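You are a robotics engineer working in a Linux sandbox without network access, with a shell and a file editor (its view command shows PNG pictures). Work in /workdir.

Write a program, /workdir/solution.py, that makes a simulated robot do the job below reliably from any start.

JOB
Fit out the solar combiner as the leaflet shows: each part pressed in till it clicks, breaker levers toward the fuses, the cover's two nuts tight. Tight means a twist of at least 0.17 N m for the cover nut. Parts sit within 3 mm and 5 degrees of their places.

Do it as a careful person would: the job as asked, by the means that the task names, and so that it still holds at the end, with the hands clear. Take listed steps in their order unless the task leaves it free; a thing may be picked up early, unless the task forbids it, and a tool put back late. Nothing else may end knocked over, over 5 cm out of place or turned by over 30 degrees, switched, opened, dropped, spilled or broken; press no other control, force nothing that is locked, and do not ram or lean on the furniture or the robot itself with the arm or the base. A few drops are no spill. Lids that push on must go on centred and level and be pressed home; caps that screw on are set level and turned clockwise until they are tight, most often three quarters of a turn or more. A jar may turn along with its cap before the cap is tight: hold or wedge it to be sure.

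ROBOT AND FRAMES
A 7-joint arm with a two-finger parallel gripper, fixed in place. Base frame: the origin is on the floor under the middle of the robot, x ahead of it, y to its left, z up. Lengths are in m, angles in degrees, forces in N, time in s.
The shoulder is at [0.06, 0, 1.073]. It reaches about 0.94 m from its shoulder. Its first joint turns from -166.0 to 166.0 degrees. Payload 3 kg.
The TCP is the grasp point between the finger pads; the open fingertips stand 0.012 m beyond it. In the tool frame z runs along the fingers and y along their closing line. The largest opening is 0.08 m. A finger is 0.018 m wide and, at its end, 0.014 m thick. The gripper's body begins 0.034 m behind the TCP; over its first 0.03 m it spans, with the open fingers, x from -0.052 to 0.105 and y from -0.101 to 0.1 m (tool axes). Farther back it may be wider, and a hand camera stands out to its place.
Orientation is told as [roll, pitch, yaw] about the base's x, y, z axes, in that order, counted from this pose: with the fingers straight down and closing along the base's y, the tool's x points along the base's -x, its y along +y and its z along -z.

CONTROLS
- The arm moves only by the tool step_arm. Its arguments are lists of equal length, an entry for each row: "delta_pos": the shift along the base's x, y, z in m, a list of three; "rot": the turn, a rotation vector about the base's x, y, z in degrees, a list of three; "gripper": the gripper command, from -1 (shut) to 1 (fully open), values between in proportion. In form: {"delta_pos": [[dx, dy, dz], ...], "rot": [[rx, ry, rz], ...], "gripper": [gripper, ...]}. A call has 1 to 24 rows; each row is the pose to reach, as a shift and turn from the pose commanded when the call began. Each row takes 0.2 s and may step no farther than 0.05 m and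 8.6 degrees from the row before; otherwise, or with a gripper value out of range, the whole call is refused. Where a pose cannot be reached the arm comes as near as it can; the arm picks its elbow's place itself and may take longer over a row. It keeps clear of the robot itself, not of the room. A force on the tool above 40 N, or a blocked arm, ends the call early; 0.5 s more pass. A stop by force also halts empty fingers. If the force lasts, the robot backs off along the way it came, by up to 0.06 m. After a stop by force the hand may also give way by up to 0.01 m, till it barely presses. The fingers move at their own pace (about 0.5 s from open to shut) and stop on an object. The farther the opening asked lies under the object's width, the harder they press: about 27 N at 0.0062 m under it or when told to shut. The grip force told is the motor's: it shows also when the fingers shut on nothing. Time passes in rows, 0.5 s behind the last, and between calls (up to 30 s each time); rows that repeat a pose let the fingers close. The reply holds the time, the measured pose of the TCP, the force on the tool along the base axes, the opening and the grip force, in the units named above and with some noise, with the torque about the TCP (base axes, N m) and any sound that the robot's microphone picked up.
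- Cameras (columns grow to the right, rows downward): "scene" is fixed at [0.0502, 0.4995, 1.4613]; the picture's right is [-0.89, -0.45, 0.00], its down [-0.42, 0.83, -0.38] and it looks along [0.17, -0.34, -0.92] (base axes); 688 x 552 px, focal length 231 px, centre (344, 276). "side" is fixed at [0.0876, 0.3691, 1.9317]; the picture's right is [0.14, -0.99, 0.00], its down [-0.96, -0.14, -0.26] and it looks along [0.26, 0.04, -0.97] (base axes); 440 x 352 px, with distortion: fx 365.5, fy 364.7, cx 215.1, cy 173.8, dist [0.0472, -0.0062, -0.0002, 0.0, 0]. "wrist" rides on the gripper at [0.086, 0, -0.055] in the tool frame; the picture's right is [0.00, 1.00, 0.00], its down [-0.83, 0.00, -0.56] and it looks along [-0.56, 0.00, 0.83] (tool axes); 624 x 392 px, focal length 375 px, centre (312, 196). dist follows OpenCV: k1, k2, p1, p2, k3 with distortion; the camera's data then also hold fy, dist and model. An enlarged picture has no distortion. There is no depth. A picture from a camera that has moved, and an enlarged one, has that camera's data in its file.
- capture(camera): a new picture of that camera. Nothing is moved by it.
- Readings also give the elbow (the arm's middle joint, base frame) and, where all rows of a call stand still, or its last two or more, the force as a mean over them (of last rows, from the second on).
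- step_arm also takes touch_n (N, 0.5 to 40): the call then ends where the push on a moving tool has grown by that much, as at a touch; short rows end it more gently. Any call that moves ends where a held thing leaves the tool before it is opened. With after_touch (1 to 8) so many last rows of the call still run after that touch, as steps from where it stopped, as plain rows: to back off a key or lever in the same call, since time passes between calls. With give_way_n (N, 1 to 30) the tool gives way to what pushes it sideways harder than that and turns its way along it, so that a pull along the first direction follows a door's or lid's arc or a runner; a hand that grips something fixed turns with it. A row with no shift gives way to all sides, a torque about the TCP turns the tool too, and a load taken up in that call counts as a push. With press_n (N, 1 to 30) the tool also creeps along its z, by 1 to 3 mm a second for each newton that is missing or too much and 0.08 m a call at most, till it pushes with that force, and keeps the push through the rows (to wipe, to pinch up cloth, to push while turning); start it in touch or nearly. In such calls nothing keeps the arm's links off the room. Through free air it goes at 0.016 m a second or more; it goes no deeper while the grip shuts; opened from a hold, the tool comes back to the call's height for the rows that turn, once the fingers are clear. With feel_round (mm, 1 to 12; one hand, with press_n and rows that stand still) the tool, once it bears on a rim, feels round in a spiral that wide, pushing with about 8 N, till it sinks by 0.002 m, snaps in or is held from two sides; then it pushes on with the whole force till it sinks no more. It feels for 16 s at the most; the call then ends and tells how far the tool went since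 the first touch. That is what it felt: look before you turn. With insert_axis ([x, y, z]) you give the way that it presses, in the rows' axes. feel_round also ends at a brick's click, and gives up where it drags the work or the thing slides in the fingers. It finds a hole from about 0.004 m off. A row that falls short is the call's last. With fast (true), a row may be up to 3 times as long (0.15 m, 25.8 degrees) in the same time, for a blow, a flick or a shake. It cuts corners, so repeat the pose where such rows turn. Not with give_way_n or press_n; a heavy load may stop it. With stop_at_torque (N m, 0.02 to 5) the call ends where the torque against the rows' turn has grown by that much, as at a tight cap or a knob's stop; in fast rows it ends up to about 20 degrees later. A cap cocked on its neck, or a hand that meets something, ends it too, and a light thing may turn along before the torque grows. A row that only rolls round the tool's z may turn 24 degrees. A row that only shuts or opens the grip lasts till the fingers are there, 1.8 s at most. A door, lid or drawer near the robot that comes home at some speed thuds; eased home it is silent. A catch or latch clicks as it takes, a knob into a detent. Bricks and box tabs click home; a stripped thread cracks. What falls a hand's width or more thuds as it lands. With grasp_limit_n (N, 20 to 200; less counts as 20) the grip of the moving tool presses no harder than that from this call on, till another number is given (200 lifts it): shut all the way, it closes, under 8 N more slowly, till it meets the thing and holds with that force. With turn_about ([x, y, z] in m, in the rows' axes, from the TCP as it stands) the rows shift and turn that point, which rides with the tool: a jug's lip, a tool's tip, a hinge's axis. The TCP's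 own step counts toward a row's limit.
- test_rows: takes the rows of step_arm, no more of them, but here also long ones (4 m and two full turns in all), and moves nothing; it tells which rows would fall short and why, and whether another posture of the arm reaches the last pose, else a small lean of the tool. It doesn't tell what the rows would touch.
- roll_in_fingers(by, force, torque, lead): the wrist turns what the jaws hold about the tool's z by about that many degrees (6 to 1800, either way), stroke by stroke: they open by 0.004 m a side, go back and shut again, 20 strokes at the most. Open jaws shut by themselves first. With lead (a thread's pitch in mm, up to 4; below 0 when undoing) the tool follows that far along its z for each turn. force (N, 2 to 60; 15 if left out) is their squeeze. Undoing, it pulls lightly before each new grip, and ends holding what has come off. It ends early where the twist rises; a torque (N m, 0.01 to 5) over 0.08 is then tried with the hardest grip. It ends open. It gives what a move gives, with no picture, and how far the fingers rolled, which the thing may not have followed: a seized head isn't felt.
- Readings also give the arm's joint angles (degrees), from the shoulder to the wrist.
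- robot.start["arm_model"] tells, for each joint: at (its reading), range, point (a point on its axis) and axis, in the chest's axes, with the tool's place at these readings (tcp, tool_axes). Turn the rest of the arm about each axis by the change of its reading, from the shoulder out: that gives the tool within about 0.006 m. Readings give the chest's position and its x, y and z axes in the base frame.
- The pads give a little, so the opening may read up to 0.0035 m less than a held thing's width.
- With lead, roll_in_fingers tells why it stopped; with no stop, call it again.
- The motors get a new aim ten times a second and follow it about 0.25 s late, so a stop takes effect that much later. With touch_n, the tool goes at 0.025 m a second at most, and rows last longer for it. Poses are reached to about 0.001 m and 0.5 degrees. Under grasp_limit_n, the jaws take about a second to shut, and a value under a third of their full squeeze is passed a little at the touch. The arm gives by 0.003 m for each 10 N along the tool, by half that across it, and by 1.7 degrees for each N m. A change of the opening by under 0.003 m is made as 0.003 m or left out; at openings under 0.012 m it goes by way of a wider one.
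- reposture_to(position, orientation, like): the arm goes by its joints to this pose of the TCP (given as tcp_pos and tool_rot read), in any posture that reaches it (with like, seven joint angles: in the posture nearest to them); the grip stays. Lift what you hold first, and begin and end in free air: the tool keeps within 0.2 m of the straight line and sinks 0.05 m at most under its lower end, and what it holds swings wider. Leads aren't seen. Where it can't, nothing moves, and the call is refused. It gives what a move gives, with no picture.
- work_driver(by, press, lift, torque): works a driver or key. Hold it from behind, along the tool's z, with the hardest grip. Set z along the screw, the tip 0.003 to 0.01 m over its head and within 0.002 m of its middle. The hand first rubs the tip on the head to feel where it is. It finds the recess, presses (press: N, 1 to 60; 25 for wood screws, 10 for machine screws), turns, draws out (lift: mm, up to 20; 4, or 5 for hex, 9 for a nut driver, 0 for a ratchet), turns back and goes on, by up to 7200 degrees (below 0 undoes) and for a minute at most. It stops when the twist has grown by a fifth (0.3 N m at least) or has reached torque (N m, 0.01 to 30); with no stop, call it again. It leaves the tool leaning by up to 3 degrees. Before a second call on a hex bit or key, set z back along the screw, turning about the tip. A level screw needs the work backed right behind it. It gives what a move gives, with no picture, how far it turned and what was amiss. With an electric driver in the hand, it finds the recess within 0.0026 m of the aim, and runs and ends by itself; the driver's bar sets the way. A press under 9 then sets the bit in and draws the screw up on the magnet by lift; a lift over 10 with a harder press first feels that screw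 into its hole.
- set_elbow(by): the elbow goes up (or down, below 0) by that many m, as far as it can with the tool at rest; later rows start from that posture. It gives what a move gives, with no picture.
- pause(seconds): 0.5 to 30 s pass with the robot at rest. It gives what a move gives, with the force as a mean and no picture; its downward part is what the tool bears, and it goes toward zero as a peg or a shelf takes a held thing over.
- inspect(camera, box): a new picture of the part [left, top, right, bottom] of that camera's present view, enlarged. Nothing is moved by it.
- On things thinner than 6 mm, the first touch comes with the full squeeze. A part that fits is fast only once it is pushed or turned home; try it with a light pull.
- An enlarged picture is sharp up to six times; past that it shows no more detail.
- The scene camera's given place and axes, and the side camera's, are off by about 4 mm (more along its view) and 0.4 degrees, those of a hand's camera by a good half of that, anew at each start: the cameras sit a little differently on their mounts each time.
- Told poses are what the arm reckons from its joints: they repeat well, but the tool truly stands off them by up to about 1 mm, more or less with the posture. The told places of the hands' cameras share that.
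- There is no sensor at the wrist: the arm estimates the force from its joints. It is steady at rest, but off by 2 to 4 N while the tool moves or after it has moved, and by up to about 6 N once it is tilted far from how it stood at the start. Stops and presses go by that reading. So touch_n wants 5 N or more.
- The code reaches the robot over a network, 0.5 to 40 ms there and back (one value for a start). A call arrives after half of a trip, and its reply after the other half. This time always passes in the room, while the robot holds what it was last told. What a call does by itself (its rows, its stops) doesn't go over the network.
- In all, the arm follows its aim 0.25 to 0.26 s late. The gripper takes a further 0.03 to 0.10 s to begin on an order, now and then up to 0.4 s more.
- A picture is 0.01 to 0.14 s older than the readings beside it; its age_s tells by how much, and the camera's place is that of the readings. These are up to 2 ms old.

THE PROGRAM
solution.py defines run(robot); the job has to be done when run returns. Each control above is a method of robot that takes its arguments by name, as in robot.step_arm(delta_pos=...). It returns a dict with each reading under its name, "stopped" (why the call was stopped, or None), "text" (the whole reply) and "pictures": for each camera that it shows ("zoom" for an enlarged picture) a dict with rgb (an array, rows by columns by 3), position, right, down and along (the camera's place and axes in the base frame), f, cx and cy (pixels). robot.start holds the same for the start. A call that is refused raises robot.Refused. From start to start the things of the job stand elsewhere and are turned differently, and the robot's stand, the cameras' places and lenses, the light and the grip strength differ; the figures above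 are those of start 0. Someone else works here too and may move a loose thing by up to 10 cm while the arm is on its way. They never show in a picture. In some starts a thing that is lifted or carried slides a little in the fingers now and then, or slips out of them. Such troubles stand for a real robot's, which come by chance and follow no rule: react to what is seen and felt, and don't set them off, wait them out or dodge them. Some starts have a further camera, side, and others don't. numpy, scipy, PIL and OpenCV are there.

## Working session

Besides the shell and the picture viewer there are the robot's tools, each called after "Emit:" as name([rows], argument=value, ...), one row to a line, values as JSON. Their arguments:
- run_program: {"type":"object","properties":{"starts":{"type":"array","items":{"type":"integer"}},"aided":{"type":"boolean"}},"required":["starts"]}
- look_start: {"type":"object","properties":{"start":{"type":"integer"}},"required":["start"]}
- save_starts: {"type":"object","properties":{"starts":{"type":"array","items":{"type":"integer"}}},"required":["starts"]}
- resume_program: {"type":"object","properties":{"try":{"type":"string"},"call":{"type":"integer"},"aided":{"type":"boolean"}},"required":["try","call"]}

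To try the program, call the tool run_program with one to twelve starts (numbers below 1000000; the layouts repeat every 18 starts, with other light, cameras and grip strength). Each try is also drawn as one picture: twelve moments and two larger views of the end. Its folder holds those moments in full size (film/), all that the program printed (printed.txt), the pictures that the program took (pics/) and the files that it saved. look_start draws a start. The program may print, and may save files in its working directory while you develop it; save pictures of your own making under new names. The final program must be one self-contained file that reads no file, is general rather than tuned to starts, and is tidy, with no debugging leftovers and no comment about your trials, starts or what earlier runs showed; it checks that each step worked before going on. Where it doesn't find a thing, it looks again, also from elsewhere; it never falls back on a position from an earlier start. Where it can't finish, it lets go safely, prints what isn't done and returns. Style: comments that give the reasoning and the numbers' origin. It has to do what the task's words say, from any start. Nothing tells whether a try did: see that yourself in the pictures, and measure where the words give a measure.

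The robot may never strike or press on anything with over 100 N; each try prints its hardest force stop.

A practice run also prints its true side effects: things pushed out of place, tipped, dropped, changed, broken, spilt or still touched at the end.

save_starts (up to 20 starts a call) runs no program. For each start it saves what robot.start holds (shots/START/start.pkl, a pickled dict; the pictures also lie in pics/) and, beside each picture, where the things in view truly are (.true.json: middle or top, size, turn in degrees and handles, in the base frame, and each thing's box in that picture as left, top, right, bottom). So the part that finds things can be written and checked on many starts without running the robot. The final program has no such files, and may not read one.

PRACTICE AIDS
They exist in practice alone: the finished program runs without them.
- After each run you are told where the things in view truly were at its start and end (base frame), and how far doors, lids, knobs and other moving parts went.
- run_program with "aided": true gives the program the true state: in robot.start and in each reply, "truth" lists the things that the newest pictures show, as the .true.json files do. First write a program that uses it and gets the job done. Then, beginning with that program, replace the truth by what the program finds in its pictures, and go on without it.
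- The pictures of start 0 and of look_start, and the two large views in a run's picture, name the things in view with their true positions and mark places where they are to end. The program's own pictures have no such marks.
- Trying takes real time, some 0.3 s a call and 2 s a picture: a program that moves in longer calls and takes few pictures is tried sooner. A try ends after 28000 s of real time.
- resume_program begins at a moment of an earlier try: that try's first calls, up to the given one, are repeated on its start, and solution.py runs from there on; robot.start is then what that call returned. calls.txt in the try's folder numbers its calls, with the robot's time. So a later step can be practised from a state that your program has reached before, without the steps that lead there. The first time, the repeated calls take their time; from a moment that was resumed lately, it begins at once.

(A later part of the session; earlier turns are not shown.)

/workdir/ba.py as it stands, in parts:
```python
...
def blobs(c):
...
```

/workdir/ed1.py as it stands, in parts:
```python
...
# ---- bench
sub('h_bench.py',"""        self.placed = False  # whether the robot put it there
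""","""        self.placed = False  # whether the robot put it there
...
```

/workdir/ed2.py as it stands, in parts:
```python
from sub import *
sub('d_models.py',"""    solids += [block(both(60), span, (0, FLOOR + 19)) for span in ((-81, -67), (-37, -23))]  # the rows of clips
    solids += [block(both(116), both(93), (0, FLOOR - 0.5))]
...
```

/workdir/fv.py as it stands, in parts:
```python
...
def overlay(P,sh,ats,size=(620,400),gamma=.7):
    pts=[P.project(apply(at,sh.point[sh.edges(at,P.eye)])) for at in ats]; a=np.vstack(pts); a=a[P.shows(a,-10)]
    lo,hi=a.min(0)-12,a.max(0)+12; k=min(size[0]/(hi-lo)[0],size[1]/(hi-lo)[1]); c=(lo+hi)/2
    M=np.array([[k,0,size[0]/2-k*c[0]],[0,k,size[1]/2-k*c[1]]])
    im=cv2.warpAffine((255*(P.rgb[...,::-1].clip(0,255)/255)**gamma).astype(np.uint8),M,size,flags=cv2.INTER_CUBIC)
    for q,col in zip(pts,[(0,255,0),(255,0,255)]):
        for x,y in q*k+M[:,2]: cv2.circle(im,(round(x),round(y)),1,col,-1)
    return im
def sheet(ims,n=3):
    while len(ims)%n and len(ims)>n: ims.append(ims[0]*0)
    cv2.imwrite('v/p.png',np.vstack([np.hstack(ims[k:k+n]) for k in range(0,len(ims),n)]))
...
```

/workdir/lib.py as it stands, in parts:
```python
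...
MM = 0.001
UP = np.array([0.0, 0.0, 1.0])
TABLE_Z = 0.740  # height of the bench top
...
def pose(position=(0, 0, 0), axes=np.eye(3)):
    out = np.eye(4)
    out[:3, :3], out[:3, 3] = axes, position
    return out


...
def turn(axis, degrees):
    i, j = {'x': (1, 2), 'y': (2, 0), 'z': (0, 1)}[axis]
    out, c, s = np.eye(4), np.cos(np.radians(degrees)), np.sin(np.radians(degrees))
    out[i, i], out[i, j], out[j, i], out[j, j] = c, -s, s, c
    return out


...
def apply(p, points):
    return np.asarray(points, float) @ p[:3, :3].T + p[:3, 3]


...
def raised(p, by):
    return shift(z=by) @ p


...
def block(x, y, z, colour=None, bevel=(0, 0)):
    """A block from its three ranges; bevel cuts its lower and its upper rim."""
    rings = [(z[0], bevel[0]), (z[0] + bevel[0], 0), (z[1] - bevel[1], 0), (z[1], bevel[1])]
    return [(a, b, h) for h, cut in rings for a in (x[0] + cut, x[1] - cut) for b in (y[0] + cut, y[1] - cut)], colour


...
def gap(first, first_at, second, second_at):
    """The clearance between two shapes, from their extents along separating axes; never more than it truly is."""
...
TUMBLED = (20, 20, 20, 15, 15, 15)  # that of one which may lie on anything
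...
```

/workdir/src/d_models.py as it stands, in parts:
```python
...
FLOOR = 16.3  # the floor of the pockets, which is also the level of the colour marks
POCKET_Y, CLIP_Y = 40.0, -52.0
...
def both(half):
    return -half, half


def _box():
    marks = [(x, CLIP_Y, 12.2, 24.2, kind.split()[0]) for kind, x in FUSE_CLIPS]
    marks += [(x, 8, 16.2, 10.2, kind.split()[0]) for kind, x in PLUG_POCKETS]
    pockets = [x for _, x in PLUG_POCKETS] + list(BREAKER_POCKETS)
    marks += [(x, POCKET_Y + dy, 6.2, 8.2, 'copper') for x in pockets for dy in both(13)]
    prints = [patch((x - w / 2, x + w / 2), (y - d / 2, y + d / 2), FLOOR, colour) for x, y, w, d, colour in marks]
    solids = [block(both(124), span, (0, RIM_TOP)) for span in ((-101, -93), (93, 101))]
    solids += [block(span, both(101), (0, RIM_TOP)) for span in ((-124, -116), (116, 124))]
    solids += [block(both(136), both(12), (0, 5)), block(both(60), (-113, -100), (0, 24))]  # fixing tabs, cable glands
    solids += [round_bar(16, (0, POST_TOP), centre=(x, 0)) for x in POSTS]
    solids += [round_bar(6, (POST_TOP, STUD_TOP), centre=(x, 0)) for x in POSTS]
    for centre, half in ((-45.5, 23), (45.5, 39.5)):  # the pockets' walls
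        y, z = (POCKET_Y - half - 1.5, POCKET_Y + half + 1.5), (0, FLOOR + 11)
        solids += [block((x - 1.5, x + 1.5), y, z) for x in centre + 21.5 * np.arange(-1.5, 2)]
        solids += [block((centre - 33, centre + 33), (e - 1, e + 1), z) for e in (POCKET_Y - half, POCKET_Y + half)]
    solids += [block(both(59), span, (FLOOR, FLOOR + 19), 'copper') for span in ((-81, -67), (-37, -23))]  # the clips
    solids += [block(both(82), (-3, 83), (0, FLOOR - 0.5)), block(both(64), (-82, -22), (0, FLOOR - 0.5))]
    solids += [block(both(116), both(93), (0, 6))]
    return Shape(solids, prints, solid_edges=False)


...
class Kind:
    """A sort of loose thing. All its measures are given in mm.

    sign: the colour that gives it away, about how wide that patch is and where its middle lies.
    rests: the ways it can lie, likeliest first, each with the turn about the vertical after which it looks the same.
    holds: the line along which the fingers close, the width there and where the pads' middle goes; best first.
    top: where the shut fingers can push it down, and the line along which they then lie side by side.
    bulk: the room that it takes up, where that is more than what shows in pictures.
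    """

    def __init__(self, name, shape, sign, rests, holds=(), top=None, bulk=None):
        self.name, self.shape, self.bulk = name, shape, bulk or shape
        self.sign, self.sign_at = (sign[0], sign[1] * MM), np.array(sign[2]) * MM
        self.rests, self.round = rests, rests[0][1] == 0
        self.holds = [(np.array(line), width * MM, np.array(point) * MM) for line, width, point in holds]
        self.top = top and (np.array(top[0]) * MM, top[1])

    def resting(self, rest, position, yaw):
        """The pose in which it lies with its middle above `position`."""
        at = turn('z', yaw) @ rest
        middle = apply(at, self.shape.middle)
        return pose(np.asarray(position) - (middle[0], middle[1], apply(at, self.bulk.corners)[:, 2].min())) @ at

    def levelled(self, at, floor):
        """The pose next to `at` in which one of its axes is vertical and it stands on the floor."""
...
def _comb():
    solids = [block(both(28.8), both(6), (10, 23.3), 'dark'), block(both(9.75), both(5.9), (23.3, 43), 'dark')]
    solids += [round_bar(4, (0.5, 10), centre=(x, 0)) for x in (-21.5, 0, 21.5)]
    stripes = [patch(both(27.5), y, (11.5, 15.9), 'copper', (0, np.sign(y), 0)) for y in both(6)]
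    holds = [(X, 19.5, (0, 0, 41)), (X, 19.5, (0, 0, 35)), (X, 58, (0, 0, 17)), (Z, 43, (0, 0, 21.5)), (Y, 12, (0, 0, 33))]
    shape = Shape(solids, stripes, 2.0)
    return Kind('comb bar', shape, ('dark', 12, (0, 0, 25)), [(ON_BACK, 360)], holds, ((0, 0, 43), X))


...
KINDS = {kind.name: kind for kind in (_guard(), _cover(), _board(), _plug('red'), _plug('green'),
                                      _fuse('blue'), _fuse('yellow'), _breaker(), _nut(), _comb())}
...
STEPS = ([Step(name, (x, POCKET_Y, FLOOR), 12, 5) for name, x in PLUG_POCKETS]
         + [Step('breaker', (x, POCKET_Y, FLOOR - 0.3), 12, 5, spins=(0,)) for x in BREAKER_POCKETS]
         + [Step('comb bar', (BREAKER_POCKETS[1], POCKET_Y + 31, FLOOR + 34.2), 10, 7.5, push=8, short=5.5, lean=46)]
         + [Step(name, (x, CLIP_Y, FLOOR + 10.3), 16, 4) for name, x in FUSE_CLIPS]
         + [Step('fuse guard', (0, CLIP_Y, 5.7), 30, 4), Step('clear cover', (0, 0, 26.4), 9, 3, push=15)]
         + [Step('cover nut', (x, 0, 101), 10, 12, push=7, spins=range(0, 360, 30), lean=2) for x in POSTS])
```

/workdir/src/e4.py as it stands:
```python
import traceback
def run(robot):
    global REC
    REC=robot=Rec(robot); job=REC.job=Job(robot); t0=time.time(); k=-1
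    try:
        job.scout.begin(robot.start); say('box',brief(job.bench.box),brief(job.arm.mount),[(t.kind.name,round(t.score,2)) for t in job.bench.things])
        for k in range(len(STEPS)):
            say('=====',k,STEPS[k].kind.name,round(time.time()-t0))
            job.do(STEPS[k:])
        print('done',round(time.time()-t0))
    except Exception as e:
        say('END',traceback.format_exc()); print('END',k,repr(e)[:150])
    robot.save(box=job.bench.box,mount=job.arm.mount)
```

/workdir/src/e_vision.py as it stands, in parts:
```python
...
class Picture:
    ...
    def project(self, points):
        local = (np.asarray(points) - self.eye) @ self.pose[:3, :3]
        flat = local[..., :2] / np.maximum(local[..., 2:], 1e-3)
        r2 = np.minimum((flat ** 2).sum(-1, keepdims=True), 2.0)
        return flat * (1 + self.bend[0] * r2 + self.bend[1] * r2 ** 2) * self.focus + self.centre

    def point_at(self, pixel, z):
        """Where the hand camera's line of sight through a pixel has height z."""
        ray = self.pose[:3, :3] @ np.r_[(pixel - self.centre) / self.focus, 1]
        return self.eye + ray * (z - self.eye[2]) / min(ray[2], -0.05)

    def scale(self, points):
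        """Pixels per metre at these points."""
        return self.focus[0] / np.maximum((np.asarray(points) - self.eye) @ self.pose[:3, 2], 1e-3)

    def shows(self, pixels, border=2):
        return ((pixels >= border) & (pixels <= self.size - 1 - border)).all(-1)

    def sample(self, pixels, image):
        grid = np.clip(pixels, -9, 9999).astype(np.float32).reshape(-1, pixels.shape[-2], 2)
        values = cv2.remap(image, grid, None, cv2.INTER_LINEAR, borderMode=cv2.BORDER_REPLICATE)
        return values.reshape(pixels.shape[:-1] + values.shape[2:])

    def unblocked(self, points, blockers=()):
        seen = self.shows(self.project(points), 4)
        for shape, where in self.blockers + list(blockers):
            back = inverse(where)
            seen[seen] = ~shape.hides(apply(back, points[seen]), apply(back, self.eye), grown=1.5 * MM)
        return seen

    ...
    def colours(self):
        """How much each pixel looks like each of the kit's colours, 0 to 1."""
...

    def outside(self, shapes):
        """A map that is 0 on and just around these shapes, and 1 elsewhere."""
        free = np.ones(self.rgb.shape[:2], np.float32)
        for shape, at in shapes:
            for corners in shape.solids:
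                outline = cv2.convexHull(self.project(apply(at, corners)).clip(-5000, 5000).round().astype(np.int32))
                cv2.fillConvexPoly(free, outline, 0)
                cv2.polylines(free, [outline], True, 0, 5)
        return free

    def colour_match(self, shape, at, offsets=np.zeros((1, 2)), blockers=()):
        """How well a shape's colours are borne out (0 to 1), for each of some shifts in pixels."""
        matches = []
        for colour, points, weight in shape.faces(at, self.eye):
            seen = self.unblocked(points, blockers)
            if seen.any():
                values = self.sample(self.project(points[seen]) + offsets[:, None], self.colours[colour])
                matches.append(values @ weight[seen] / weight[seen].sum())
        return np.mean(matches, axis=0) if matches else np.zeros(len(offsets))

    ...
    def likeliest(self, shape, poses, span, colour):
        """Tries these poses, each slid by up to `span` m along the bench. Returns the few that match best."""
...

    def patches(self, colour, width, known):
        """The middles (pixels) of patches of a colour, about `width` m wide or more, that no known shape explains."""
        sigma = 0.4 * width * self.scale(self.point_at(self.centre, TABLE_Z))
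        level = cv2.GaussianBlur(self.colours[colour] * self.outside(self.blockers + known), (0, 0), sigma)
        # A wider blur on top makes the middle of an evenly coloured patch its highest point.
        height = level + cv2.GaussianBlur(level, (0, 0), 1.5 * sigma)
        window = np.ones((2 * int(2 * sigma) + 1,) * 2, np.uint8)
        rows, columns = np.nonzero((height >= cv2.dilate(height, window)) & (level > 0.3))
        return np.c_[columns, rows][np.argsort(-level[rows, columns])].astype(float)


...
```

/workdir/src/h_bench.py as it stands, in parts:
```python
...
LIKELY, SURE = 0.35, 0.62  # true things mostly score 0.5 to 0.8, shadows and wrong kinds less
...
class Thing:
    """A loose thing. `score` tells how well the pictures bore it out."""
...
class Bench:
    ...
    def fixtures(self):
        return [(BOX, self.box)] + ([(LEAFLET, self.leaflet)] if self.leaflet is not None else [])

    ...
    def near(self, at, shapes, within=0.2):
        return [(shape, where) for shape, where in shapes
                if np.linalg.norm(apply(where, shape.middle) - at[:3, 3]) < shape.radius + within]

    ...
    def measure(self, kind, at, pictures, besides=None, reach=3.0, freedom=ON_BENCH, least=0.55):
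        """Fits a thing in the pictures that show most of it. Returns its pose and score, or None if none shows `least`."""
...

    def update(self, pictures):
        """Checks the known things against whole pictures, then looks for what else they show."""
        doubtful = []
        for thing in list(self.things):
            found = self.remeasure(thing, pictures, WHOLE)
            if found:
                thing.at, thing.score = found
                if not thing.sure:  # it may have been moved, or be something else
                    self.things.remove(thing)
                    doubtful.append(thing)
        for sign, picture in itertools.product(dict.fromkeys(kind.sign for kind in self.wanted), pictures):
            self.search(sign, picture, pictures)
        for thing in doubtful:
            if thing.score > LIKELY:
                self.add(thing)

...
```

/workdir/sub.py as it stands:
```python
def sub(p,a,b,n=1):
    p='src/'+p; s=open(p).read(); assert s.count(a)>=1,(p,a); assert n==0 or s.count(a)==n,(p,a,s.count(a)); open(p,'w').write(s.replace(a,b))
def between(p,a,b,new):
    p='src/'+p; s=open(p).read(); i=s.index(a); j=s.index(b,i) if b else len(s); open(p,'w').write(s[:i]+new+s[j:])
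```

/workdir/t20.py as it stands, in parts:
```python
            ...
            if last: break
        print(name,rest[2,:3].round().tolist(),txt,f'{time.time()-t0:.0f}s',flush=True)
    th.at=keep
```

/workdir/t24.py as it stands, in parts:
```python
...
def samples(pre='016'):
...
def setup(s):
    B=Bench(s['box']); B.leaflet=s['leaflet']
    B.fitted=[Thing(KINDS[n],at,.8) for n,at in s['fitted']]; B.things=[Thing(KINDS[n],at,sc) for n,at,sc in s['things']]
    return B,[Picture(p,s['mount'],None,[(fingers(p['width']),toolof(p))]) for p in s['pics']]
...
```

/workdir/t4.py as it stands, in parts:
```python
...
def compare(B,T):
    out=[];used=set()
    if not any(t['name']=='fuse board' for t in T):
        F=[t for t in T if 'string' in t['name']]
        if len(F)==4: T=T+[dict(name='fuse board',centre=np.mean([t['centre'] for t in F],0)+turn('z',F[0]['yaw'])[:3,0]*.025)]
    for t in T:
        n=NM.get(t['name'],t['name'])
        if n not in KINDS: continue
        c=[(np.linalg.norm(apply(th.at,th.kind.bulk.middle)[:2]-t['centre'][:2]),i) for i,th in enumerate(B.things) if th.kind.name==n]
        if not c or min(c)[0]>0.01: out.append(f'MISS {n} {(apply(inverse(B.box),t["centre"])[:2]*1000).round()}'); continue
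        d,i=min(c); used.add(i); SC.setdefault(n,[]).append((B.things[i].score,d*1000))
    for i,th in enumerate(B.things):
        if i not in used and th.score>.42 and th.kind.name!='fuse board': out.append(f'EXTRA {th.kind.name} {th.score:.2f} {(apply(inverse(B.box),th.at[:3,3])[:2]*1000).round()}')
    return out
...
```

View /workdir/v/p.png

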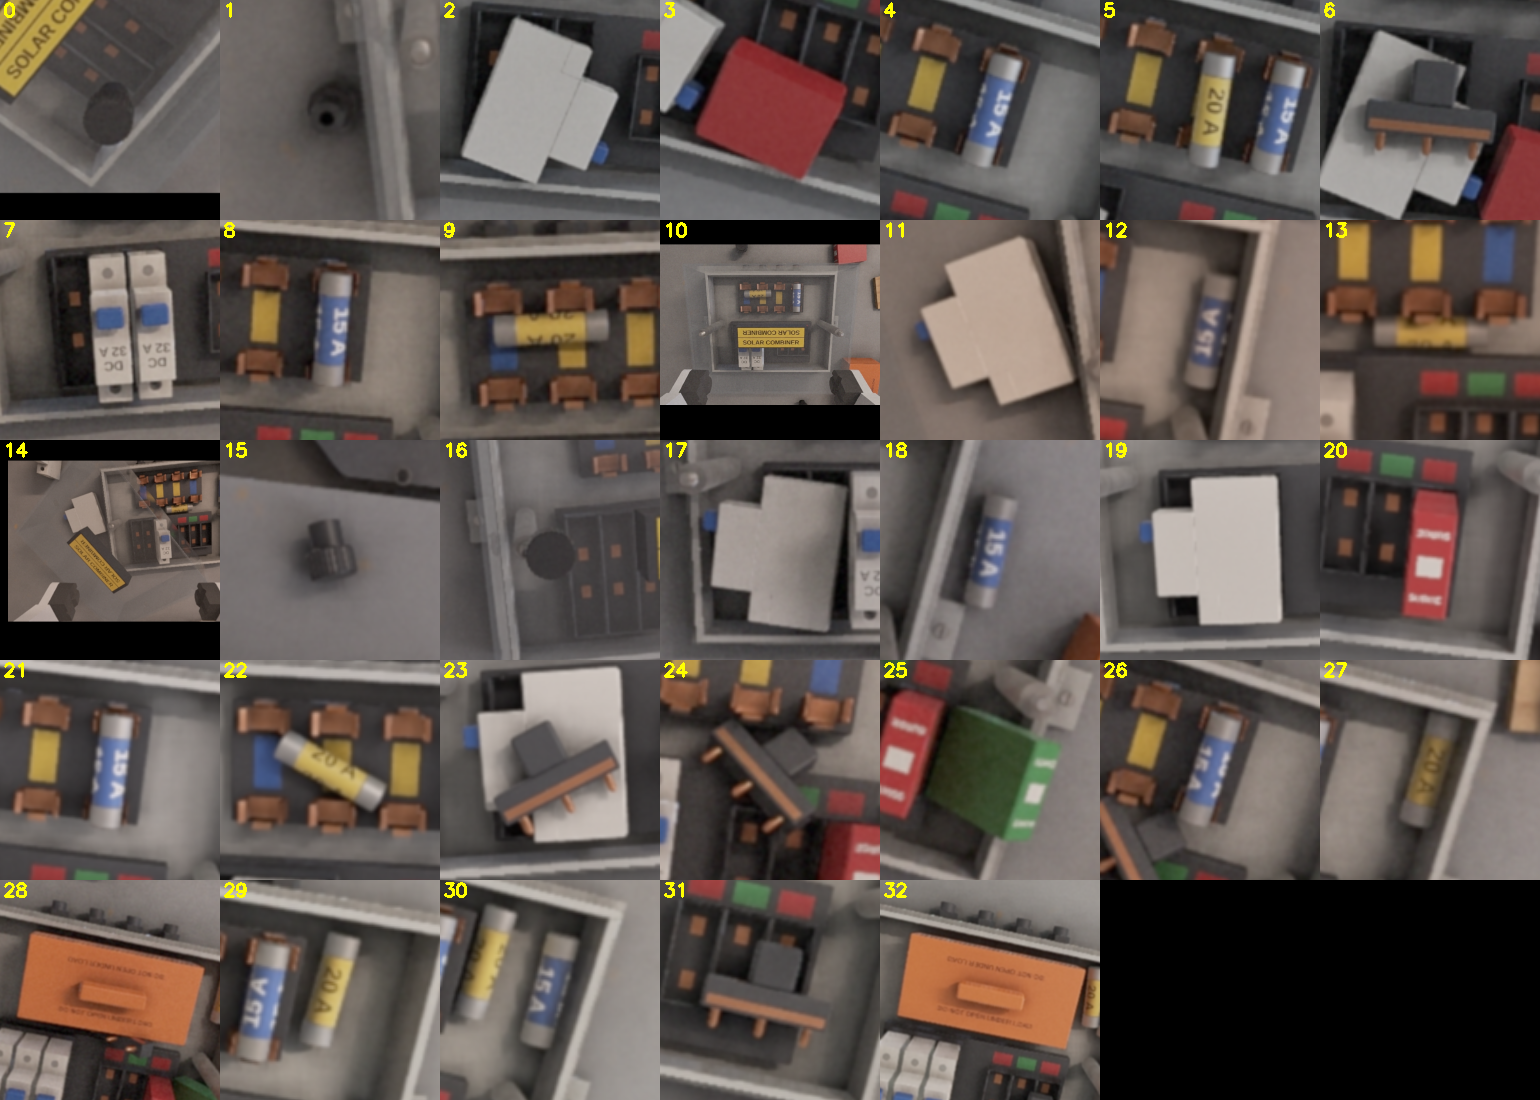

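```bash
cd /workdir && cat > ed3.py <<'E'
from sub import *
between('d_models.py',"    solids += [block(both(59), span","    solids += [block(both(82)","""    for side in both(1):  # the clips' leaves and end stops
        y = sorted(CLIP_Y + side * np.array([15, 26]))
        solids += [block((x + dx - 1.5, x + dx + 1.5), y, (FLOOR, FLOOR + 19), 'copper')
                   for _, x in FUSE_CLIPS for dx in both(8.5)]
        solids += [block(both(56), sorted(CLIP_Y + side * np.array([26.5, 29])), (FLOOR, FLOOR + 17), 'copper')]
""")
sub('d_models.py',"""    bulk: the room that it takes up, where that is more than what shows in pictures.
    \"\"\"

    def __init__(self, name, shape, sign, rests, holds=(), top=None, bulk=None):
        self.name, self.shape, self.bulk = name, shape, bulk or shape
        self.sign, self.sign_at = (sign[0], sign[1] * MM), np.array(sign[2]) * MM
""","""    bulk: the room that it takes up, where that is more than what shows in pictures.
    glint: a sign for use inside the box, where its own would not stand out.
    \"\"\"

    def __init__(self, name, shape, sign, rests, holds=(), top=None, bulk=None, glint=None):
        self.name, self.shape, self.bulk = name, shape, bulk or shape
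        self.sign, self.sign_at = (sign[0], sign[1] * MM), np.array(sign[2]) * MM
        colour, width, point = glint or sign
        self.glint, self.glint_at = (colour, width * MM), np.array(point) * MM
""")
sub('d_models.py',"holds, ((0, 0, 43), X))","holds, ((0, 0, 43), X),\n                glint=('copper', 5, (0, 0, 14)))")
between('e_vision.py',"    def outside(","    def colour_match",'''    def outside(self, shapes, colour=None):
        """A map that is 0 on and just around these shapes, or their pieces of one colour, and 1 elsewhere."""
        free = np.ones(self.rgb.shape[:2], np.float32)
        for shape, at in shapes:
            for corners in [corners for corners, own in shape.pieces if colour in (None, own)]:
                outline = cv2.convexHull(self.project(apply(at, corners)).clip(-5000, 5000).round().astype(np.int32))
                cv2.fillConvexPoly(free, outline, 0)
                cv2.polylines(free, [outline], True, 0, 5)
        return free

''')
between('e_vision.py',"    def patches(","        window =",'''    def spread_out(self, colour, width, free):
        """A colour's map, blurred to suit patches `width` m wide; the same with a peak on each patch; and the blur."""
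        sigma = 0.4 * width * self.scale(self.point_at(self.centre, TABLE_Z))
        level = cv2.GaussianBlur(self.colours[colour] * free * self.outside(self.blockers), (0, 0), sigma)
        return level, level + cv2.GaussianBlur(level, (0, 0), 1.5 * sigma), sigma

    def patches(self, colour, width, known):
        """The middles (pixels) of patches of a colour, about `width` m wide or more, that no known shape explains."""
        level, height, sigma = self.spread_out(colour, width, self.outside(known))
''')
sub('h_bench.py',"    def update(self, pictures):",'''    def blobs(self, kind, pictures, place):
        """Points near a place at which all these views show a kind's colour, where nothing known has it."""
        across, up = np.arange(-0.15, 0.15, 0.004), TABLE_Z + np.arange(0.004, 0.16, 0.004)
        grid = np.stack(np.meshgrid(place[0] + across, place[1] + across, up), -1).reshape(len(across), -1, 3)
        inside = self.fixtures() + [(t.kind.shape, t.at) for t in self.fitted]
        loose = [(t.kind.shape, t.at) for t in self.things if t.sure and t.kind.name != 'fuse board']
        votes = 0
        for p in pictures:
            _, height, _ = p.spread_out(*kind.glint, p.outside(inside, kind.glint[0]) * p.outside(loose))
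            pixels = p.project(grid)
            votes = votes + np.sqrt(p.sample(pixels, height).clip(0) / 2) * p.shows(pixels) / len(pictures)
        grid, votes, found = grid.reshape(-1, 3), votes.ravel(), []
        while votes.max() > 0.3 and len(found) < 5:
            found.append(grid[votes.argmax()])
            votes = votes * (np.linalg.norm((grid - found[-1]) * (1, 1, 0.4), axis=1) > 0.012 + kind.glint[1])
        return found

    def hunt(self, kind, pictures, spots):
        """Searches views from several sides for a thing that lies in any way on anything, its colour at one of these spots."""
        step = min(12.0, np.degrees(6 * MM / kind.shape.radius))
        taken = [(t.kind.shape, t.at) for t in self.fitted + self.things if t.sure and t.kind.name != 'fuse board']
        best = None
        for tilts, spot in itertools.product(kind.tumbles(), spots):
            blockers = self.near(pose(spot), self.blockers())
            around = spot + np.array(list(itertools.product(both(6 * MM), both(6 * MM), [5 * MM])))
            picture = max(pictures, key=lambda p: p.unblocked(around, blockers).mean() + p.scale(spot) * 1e-5)
            for tilt, period in tilts:
                poses = [pose(spot) @ turn('z', yaw) @ tilt @ pose(-kind.glint_at) for yaw in np.arange(0, period or 1, step)]
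                for at in picture.likeliest(kind.shape, poses, 12 * MM, kind.sign[0])[:2]:
                    found = self.measure(kind, at, pictures, reach=4.5, freedom=TUMBLED)
                    if found and (best is None or found[1] > best.score) and all(
                            gap(kind.shape, found[0], *other) > -5 * MM for other in taken):
                        best = Thing(kind, *found)
            if best and best.score > SURE:
                break
        return best

    def update(self, pictures):''')
sub('d_models.py',"    def resting(self",'''    def tumbles(self):
        """Ways it may come to lie after a fall, like `rests`: first the usual ones, then slanting ones, then all others."""
        downs = [v for v in itertools.product((-1, -0.4, 0, 0.4, 1), repeat=3) if np.abs(v).max() == 1]
        downs = np.array(downs) / np.linalg.norm(downs, axis=1)[:, None]
        off = np.max([downs @ rest[2, :3] for rest, _ in self.rests], axis=0)
        tilts = [(pose(axes=Rotation.align_vectors([UP], [v])[0].as_matrix()), 360) for v in downs]
        return [self.rests] + [[t for t, near in zip(tilts, off) if low < near <= high] for low, high in ((0.8, 0.99), (0.3, 0.8))]

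    def resting(self''')
E
python3 ed3.py && ./build.sh src/x_dev.py src/e4.py && cat > t25.py <<'E'
from t24 import *
S=samples(); ims=[]; which=[int(a) for a in sys.argv[1:]] or range(len(S))
for i in which:
    s=S[i]; t=s['true']; B,P=setup(s); K=KINDS[s['kind']]; t0=time.time()
    spots=B.blobs(K,P,s['at'][:3,3]); nb=len(spots)
    st=[x for x in STEPS if x.kind is K]; seat=min((B.box@x.seats[0] for x in st),key=lambda a:np.linalg.norm(a[:2,3]-s['at'][:2,3]))
    spots.append(apply(raised(seat,.006),K.glint_at))
    th=B.hunt(K,P,spots)
    d=[round(np.linalg.norm(x-t['centre'])*1e3) for x in spots]
    if th:
        e=(apply(th.at,K.bulk.middle)-t['centre'])/MM; tilt=np.degrees(np.arccos(th.at[2,2]))
        print(i,K.name,d,f'{th.score:.2f}',e.round().astype(int),'tilt',round(tilt),t['tilt'],f'{time.time()-t0:.0f}s','' if np.abs(e).max()<2.6 else 'BAD',flush=True)
        im=overlay(P[0],K.shape,[th.at],(260,220)); cv2.putText(im,str(i),(3,16),0,.6,(0,255,255),2); ims.append(im)
        s['found']=th.at
    else: print(i,K.name,d,'NONE',f'{time.time()-t0:.0f}s',flush=True)
sheet(ims,6)
pickle.dump({i:S[i].get('found') for i in which},open(f'found{which[0]}.pkl','wb'))
E
export OMP_NUM_THREADS=1; (python3 t25.py $(seq 17 32) > o2.txt 2>&1 &) ; timeout 560 python3 t25.py $(seq 0 16); sleep 5; cat o2.txt
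```

```text
0 cover nut [202, 207, 179, 166, 162, 142] 0.36 [-150   48  -82] tilt 63 0 26s BAD
1 cover nut [157, 7, 77, 200, 151, 127] 0.63 [-79  91 101] tilt 1 180 0s BAD
2 breaker [35, 57, 37, 49, 68, 62] 0.64 [-1 -1  0] tilt 90 90 1s 
3 red plug [4, 45, 50, 47, 46, 49] 0.64 [-1  0 -1] tilt 93 93 6s 
4 blue fuse [133, 13, 115, 153, 18, 1] 0.64 [-1  0  0] tilt 1 6 1s 
5 yellow fuse [12, 20, 41, 41, 53, 4] 0.64 [-1  0  0] tilt 3 21 0s 
6 comb bar [195, 179, 22, 24, 219, 44] 0.70 [0 0 0] tilt 91 90 1s 
7 breaker [37, 73, 71, 13, 56, 41] 0.69 [-1  0 -1] tilt 0 0 1s 
8 blue fuse [14, 128, 142, 17, 40, 1] 0.63 [-1 -1 -1] tilt 5 5 0s 
9 yellow fuse [9, 32, 29, 78, 135, 15] 0.76 [-1 -1  0] tilt 1 104 0s 
10 clear cover [42, 45, 46, 92, 87, 53] 0.65 [-3 -2 -1] tilt 4 0 0s BAD
11 breaker [37, 115, 64, 141] 0.59 [1 0 1] tilt 94 94 42s 
12 blue fuse [13, 13, 52, 62] 0.63 [0 0 0] tilt 2 113 0s 
13 yellow fuse [14, 12, 47, 22, 28, 54] 0.60 [  2  -2 -10] tilt 28 36 26s BAD
14 clear cover [49, 49, 57, 95, 84, 132] 0.73 [0 1 0] tilt 19 17 0s 
15 cover nut [9, 183, 110, 80, 79, 256] 0.58 [1 0 0] tilt 89 90 26s 
16 cover nut [5, 176, 122, 31, 149, 15] 0.63 [0 0 0] tilt 3 0 1s 
17 breaker [33, 67] 0.55 [-1  1  0] tilt 89 90 32s 
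18 blue fuse [7, 18, 37, 21, 64, 101] 0.62 [ 0  0 -1] tilt 33 87 17s 
19 breaker [36, 47, 65] 0.57 [0 1 0] tilt 91 90 48s 
```

```bash
cd /workdir && sleep 100; tail -n +4 o2.txt; cat > t26.py <<'E'
from t24 import *
S=samples(); ims=[]
for i in (0,16):
    B,P=setup(S[i])
    for p in P:
        ims.append(np.vstack([(255*(p.rgb[...,::-1].clip(0,255)/255)**.7),np.dstack([p.colours['dark']*255]*3)]).astype(np.uint8)[::1,::1])
cv2.imwrite('v/p.png',cv2.resize(np.hstack(ims[:4]),None,fx=.65,fy=.65))
E
python3 t26.py
```

```text
20 red plug [8, 38, 56, 67, 77, 4] 0.61 [0 0 0] tilt 4 4 54s 
21 blue fuse [14, 156, 171, 16, 39, 1] 0.70 [0 0 0] tilt 3 11 0s 
22 yellow fuse [12, 29, 24, 19, 54, 36] 0.71 [0 0 0] tilt 9 98 0s 
23 comb bar [174, 22, 14, 161, 107, 33] 0.68 [1 0 1] tilt 90 90 0s 
24 comb bar [10, 20, 22, 262, 69, 114] 0.60 [1 0 0] tilt 110 110 26s 
25 green plug [19, 42, 69, 44, 72, 61] 0.60 [1 0 0] tilt 137 42 36s 
26 blue fuse [13, 31, 36, 12, 33, 2] 0.68 [ 0  0 -2] tilt 27 39 8s 
27 yellow fuse [6, 32, 15, 59, 111, 95] 0.64 [ 0  0 -2] tilt 7 45 0s 
28 fuse guard [16, 70, 91, 79, 79, 8] 0.67 [ 0  0 -1] tilt 4 4 1s 
29 yellow fuse [3, 21, 32, 66, 146, 99] 0.75 [ 0 -1  0] tilt 4 172 0s 
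30 blue fuse [4, 23, 24, 54, 62] 0.71 [0 0 0] tilt 2 81 0s 
31 comb bar [196, 180, 189, 13, 166, 116] 0.56 [1 0 0] tilt 91 90 20s 
```

View /workdir/v/p.png

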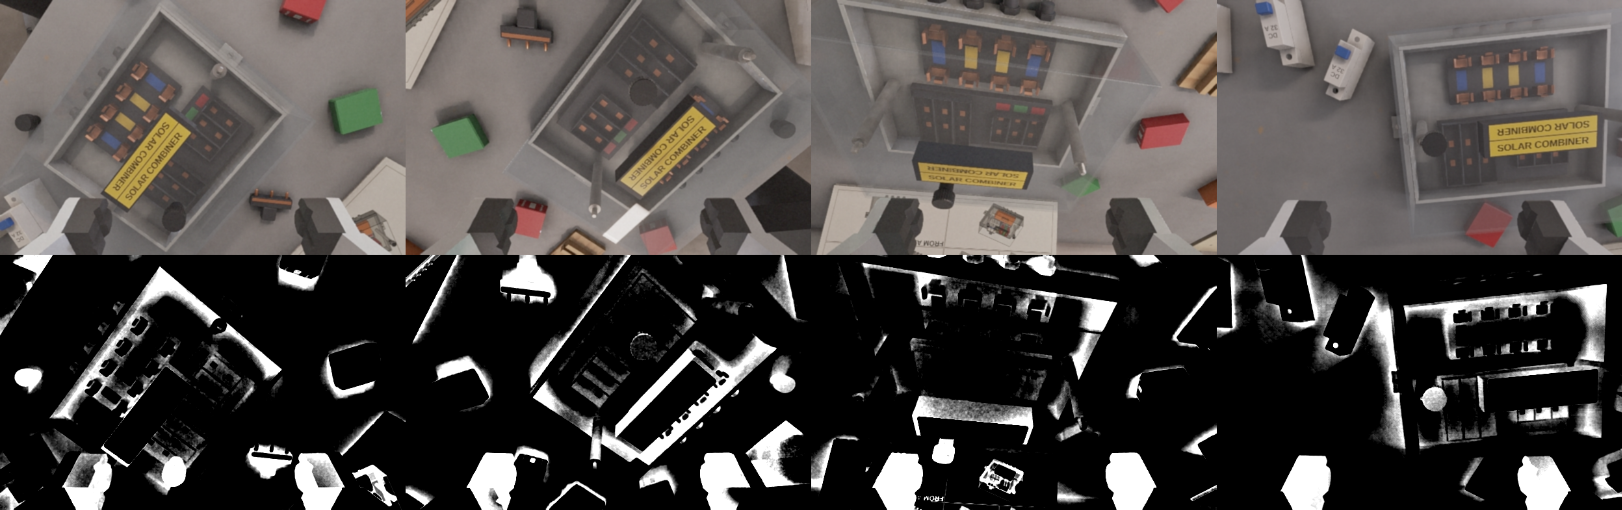

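```bash
cd /workdir && wc -l src/*.py && cat src/a_head.py src/b_kin.py src/c_shape.py
```

```text
    97 src/a_head.py
    80 src/b_kin.py
   126 src/c_shape.py
   195 src/d_models.py
    13 src/e1.py
    26 src/e2.py
    18 src/e3.py
    13 src/e4.py
    47 src/e5.py
   234 src/e_vision.py
   126 src/f_fit.py
   147 src/g_arm.py
   201 src/h_bench.py
   323 src/i_plan.py
   460 src/j_job.py
    47 src/x_base.py
    40 src/x_dev.py
  2193 total
"""Fits out the solar combiner in the leaflet's order.

Surge plugs (red, green, red), breakers, comb bar, fuses (blue, yellow, yellow,
blue), fuse guard, clear cover, cover nuts.

Everything is located by fitting edge models to the hand camera's pictures. Just
before a part goes in, part and box are measured in one picture, so the errors of
the camera and of the arm cancel and a slide in the fingers is allowed for.

Poses are 4 x 4 matrices. Lengths are in m (shapes are given in mm), angles in degrees.
"""
import functools
import itertools
import re

import cv2
import numpy as np
from scipy.spatial import ConvexHull
from scipy.spatial.transform import Rotation

MM = 0.001
UP = np.array([0.0, 0.0, 1.0])
TABLE_Z = 0.740  # height of the bench top


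class Trouble(Exception):
    """A step did not work out; the message says what was seen or felt."""


# ---------------------------------------------------------------- poses

def pose(position=(0, 0, 0), axes=np.eye(3)):
    out = np.eye(4)
    out[:3, :3], out[:3, 3] = axes, position
    return out


def shift(x=0.0, y=0.0, z=0.0):
    return pose((x, y, z))


def turn(axis, degrees):
    i, j = {'x': (1, 2), 'y': (2, 0), 'z': (0, 1)}[axis]
    out, c, s = np.eye(4), np.cos(np.radians(degrees)), np.sin(np.radians(degrees))
    out[i, i], out[i, j], out[j, i], out[j, j] = c, -s, s, c
    return out


def twist(v):
    """Pose from a shift (m) and a rotation vector (rad)."""
    return pose(v[:3], Rotation.from_rotvec(v[3:6]).as_matrix())


def inverse(p):
    return pose(-p[:3, :3].T @ p[:3, 3], p[:3, :3].T)


def apply(p, points):
    return np.asarray(points, float) @ p[:3, :3].T + p[:3, 3]


def heading(v):
    return float(np.degrees(np.arctan2(v[1], v[0])))


def wrap(degrees, period=360.0):
    return (degrees + period / 2) % period - period / 2


def turn_between(a, b):
    """Rotation vector (degrees, base axes) that takes pose a to pose b."""
    return Rotation.from_matrix(b[:3, :3] @ a[:3, :3].T).as_rotvec(degrees=True)


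def apart(a, b):
    """Distance and angle between two poses."""
    return float(np.linalg.norm(a[:3, 3] - b[:3, 3])), float(np.linalg.norm(turn_between(a, b)))


def raised(p, by):
    return shift(z=by) @ p


def at_height(p, z):
    return raised(p, z - p[2, 3])


FINGERS_DOWN = turn('y', 180)


def tool_pose(position, yaw, lean=0.0):
    """Fingers down. A lean above 0 lifts the camera's side, about the closing line."""
    return pose(position) @ turn('z', yaw) @ turn('y', lean) @ FINGERS_DOWN


def tool_yaw(p):
    return heading(p[:3, 1]) - 90


# ---------------------------------------------------------------- kinematics

STRAIGHT_ELBOW = 27.0  # the fourth joint's reading


class Chain:
    """The arm's joints as robot.start tells them; used to plan what can be reached."""

    def __init__(self, start):
        model = start['arm_model']
        chest = pose(start['chest position'], np.array(start['chest axes']).T)
        self.zero = np.array(model['at'], float)
        self.low, self.high = np.array(model['range'], float).T
        self.points = apply(chest, model['point'])
        self.axes = np.array(model['axis']) @ chest[:3, :3].T
        self.axes /= np.linalg.norm(self.axes, axis=1)[:, None]
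        self.tool = chest @ pose(model['tcp'], Rotation.from_matrix(np.array(model['tool_axes']).T).as_matrix())
        self.shoulder = self.points[0]
        self.skew = np.array([np.cross(np.eye(3), a) for a in self.axes])

    def forward(self, joints):
        """The tool's pose, and a point on and the axis of each joint."""
        angle = np.radians(joints - self.zero)[:, None, None]
        turns = np.eye(3) + np.sin(angle) * self.skew + (1 - np.cos(angle)) * (self.skew @ self.skew)
        axes, position = np.eye(3), np.zeros(3)
        points, lines = np.empty((7, 3)), np.empty((7, 3))
        for k in range(7):
            points[k], lines[k] = axes @ self.points[k] + position, axes @ self.axes[k]
            axes = axes @ turns[k]
            position = points[k] - axes @ self.points[k]
        return pose(position, axes) @ self.tool, points, lines

    def bearing(self, p):
        return heading(p[:3, 3] - self.shoulder)

    def too_far(self, goal):
        """The stretched arm spans 0.72 m; its last joint lies 0.088 m beyond that and 0.21 m behind the TCP."""
        return np.linalg.norm(goal[:3, 3] - 0.21 * goal[:3, 2] - self.shoulder) > 0.81

    def solve(self, goal, spare=6.0):
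        """Joint angles for a pose, elbow up and `spare` degrees inside each limit, or None."""
        bearing = self.bearing(goal)
        roll = wrap(bearing - tool_yaw(goal) + 45) - 45  # the last joint's range is centred on -45
        joints = np.array([bearing, 25, 0, 100, 0, 55, roll], float)
        low, high = self.low + spare, self.high - spare
        low[3] = STRAIGHT_ELBOW + 9
        low[2], high[2] = -20.0, 20.0  # the elbow is to stay up
        for _ in range(0 if self.too_far(goal) else 16):
            now, points, lines = self.forward(joints)
            miss = np.r_[goal[:3, 3] - now[:3, 3], 0.3 * np.radians(turn_between(now, goal))]
            if np.linalg.norm(miss) < 3e-4:
                return joints
            jacobian = np.r_[np.cross(lines, now[:3, 3] - points).T, 0.3 * lines.T]
            jacobian[:, 2] *= 0.3  # swing the elbow sideways only where that is needed
            step = jacobian.T @ np.linalg.solve(jacobian @ jacobian.T + 2e-4 * np.eye(6), miss)
            step[2] *= 0.3
            step = np.degrees(step)
            joints = np.clip(joints + step * min(1.0, 25 / np.abs(step).max()), low, high)
        return None

    def arc(self, start, goal):
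        """Poses along a swing round the shoulder, turning the hand the way that keeps its last joint in range."""
        def polar(p):
            out = p[:3, 3] - self.shoulder
            bearing, yaw = heading(out), tool_yaw(p)
            tilt = Rotation.from_matrix((turn('z', -yaw) @ p @ FINGERS_DOWN)[:3, :3]).as_rotvec()
            return np.r_[np.hypot(*out[:2]), bearing, p[2, 3], wrap(yaw - bearing - 45) + 45, tilt]

        a, b = polar(start), polar(goal)
        distance, angle = apart(start, goal)
        for count in itertools.count(max(1, int(distance / 0.04), int(max(angle, abs(b[1] + b[3] - a[1] - a[3])) / 7))):
            poses = []
            for k in range(count + 1):
                radius, bearing, z, yaw, *tilt = a + (b - a) * k / count
                poses.append(shift(*self.shoulder[:2], z) @ turn('z', bearing) @ shift(radius)
                             @ turn('z', yaw) @ twist(np.r_[0, 0, 0, tilt]) @ FINGERS_DOWN)
            if (np.max([apart(p, q) for p, q in zip(poses, poses[1:])], axis=0) < (0.04, 7.0)).all():
                return poses[1:]


# ---------------------------------------------------------------- shapes

def block(x, y, z, colour=None, bevel=(0, 0)):
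    """A block from its three ranges; bevel cuts its lower and its upper rim."""
    rings = [(z[0], bevel[0]), (z[0] + bevel[0], 0), (z[1] - bevel[1], 0), (z[1], bevel[1])]
    return [(a, b, h) for h, cut in rings for a in (x[0] + cut, x[1] - cut) for b in (y[0] + cut, y[1] - cut)], colour


def round_bar(diameter, span, colour=None, centre=(0, 0), axis='z'):
    angles = np.arange(24) * np.pi / 12
    ring = np.c_[np.cos(angles), np.sin(angles)] * diameter / 2 + centre
    return [(a, b, h) if axis == 'z' else (a, h, b) for h in span for a, b in ring], colour


def joined(first, second):
    """The convex solid that spans two others."""
    return first[0] + second[0], first[1]


def patch(x, y, z, colour=None, facing=UP):
    """A printed rectangle: a range along two axes, one number along the axis that it faces."""
    a, b, c, d = itertools.product(*(v if np.ndim(v) else (v,) for v in (x, y, z)))
    return np.array([a, b, d, c], float), colour, np.array(facing, float)


def disc(diameter, x, y, z, colour=None):
    return np.array(round_bar(diameter, (z,), centre=(x, y))[0])[::2], colour, UP


class Shape:
    """Convex solids and flat prints, with samples along their edges and on their coloured faces."""

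    def __init__(self, solids, prints=(), spacing=2.5, solid_edges=True):
        self.planes, self.solids, rows, self.coats = [], [], [], {}
        for corners, colour in solids:
            hull = ConvexHull(np.unique(np.array(corners, float), axis=0) * MM)
            self.planes.append(np.unique(hull.equations.round(6), axis=0))
            self.solids.append(hull.points[hull.vertices])
            for face, others in enumerate(hull.neighbors if solid_edges else ()):
                n1 = hull.equations[face, :3]
                self._coat(colour, hull.points[hull.simplices[face]], n1)
                for k, other in enumerate(others):
                    n2 = hull.equations[other, :3]
                    if face < other and n1 @ n2 < 0.999:
                        a, b = hull.points[np.delete(hull.simplices[face], k)]
                        rows += self._along(a, b, n1, n2, n1 @ n2 < 0.8, spacing)
        for corners, colour, normal in prints:
            for a, b in zip(corners * MM, np.roll(corners, -1, 0) * MM):
                rows += self._along(a, b, normal, normal, True, spacing)
                self._coat(colour, np.array([a, b, corners.mean(0) * MM]), normal)
        self.point, self.tangent, self.n1, self.n2, self.crease = (
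            [np.array(column) for column in zip(*rows)] if rows else [None] * 5)
        self.coats = {colour: [np.array(column) for column in zip(*spots)] for colour, spots in self.coats.items()}
        self.pieces = [(np.array(part[0]) * MM, part[1]) for part in (*solids, *prints)]
        self.parts = {colour: np.concatenate([p for p, own in self.pieces if own == colour]) for colour in self.coats}
        self.corners = np.concatenate(self.solids)
        self.firsts = np.cumsum([0] + [len(s) for s in self.solids[:-1]])
        self.low, self.high = self.corners.min(0), self.corners.max(0)
        self.middle, self.radius = (self.low + self.high) / 2, np.linalg.norm(self.high - self.low) / 2

    @staticmethod
    def _along(a, b, n1, n2, crease, spacing):
        length = np.linalg.norm(b - a)
        count = int(round(length / (spacing * MM))) or int(length > MM)
        return [(a + (b - a) * (k + 1) / (count + 1), (b - a) / length, n1, n2, crease) for k in range(count)]

    def _coat(self, colour, triangle, normal):
        area = np.linalg.norm(np.cross(triangle[1] - triangle[0], triangle[2] - triangle[0])) / 2
        if colour and area > 4 * MM * MM:
            n = int(np.clip(np.sqrt(area) / (7 * MM), 0, 4))
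            shares = np.array([(i, j, n - i - j) for i in range(n + 1) for j in range(n + 1 - i)]) + 0.6
            spots = shares @ triangle / (n + 1.8)
            self.coats.setdefault(colour, []).extend((p, normal * area / len(spots)) for p in spots)

    def distance(self, points):
        """How far points (own frame) lie outside; never more than the true distance."""
        return np.min([(points @ p[:, :3].T + p[:, 3]).max(1) for p in self.planes], axis=0)

    def hides(self, points, eye, grown=-0.3 * MM):
        """Which lines of sight (own frame) pass through the shape."""
        hidden, sight = np.zeros(len(points), bool), eye - points
        nearest = np.clip(((self.middle - points) * sight).sum(1) / (sight ** 2).sum(1), 0, 1)
        near = np.linalg.norm(points + nearest[:, None] * sight - self.middle, axis=1) < self.radius + 3 * MM
        for p in self.planes if near.any() else ():
            depth, rate = points[near] @ p[:, :3].T + p[:, 3] - grown, sight[near] @ p[:, :3].T
            when = -depth / np.where(np.abs(rate) < 1e-12, 1e-12, rate)
            enter, leave = np.where(rate < 0, when, 0).max(1), np.where(rate >= 0, when, 1).min(1)
            hidden[near] |= np.maximum(enter, 0) < np.minimum(leave, 1)
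        return hidden

    def edges(self, at, eye):
        """Indices of the edge samples that show from `eye`: outline, creases and prints."""
        eye = apply(inverse(at), eye)
        sight = eye - self.point
        sight /= np.linalg.norm(sight, axis=1)[:, None]
        c1, c2 = (sight * self.n1).sum(1), (sight * self.n2).sum(1)
        index = np.flatnonzero((c1 * c2 < 0) | (self.crease & (np.minimum(c1, c2) > 0.12)))
        return index[~self.hides(self.point[index], eye)]

    def faces(self, at, eye):
        """For each colour: the points of that colour that show from `eye`, and the area that each stands for."""
        own_eye = apply(inverse(at), eye)
        for colour, (points, areas) in self.coats.items():
            sight = own_eye - points
            weight = (sight * areas).sum(1) / np.linalg.norm(sight, axis=1)
            seen = weight > 0
            seen[seen] = ~self.hides(points[seen], own_eye)
            yield colour, apply(at, points[seen]), weight[seen]


def gap(first, first_at, second, second_at):
    """The clearance between two shapes, from their extents along separating axes; never more than it truly is."""
    between = inverse(first_at) @ second_at
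    rough = np.linalg.norm(apply(between, second.middle) - first.middle) - first.radius - second.radius
    if rough > 0.03:
        return rough
    own, other = np.eye(3), between[:3, :3].T
    axes = np.r_[own, other, np.cross(own[:, None], other).reshape(9, 3), [apply(between, second.middle) * (1, 1, 0)]]
    length = np.linalg.norm(axes, axis=1)
    axes = axes[length > 0.01] / length[length > 0.01, None]
    a, b = first.corners @ axes.T, apply(between, second.corners) @ axes.T
    ahead = np.minimum.reduceat(b, second.firsts) - np.maximum.reduceat(a, first.firsts)[:, None]
    behind = np.minimum.reduceat(a, first.firsts)[:, None] - np.maximum.reduceat(b, second.firsts)
    return float(np.maximum(ahead, behind).max(2).min())
```

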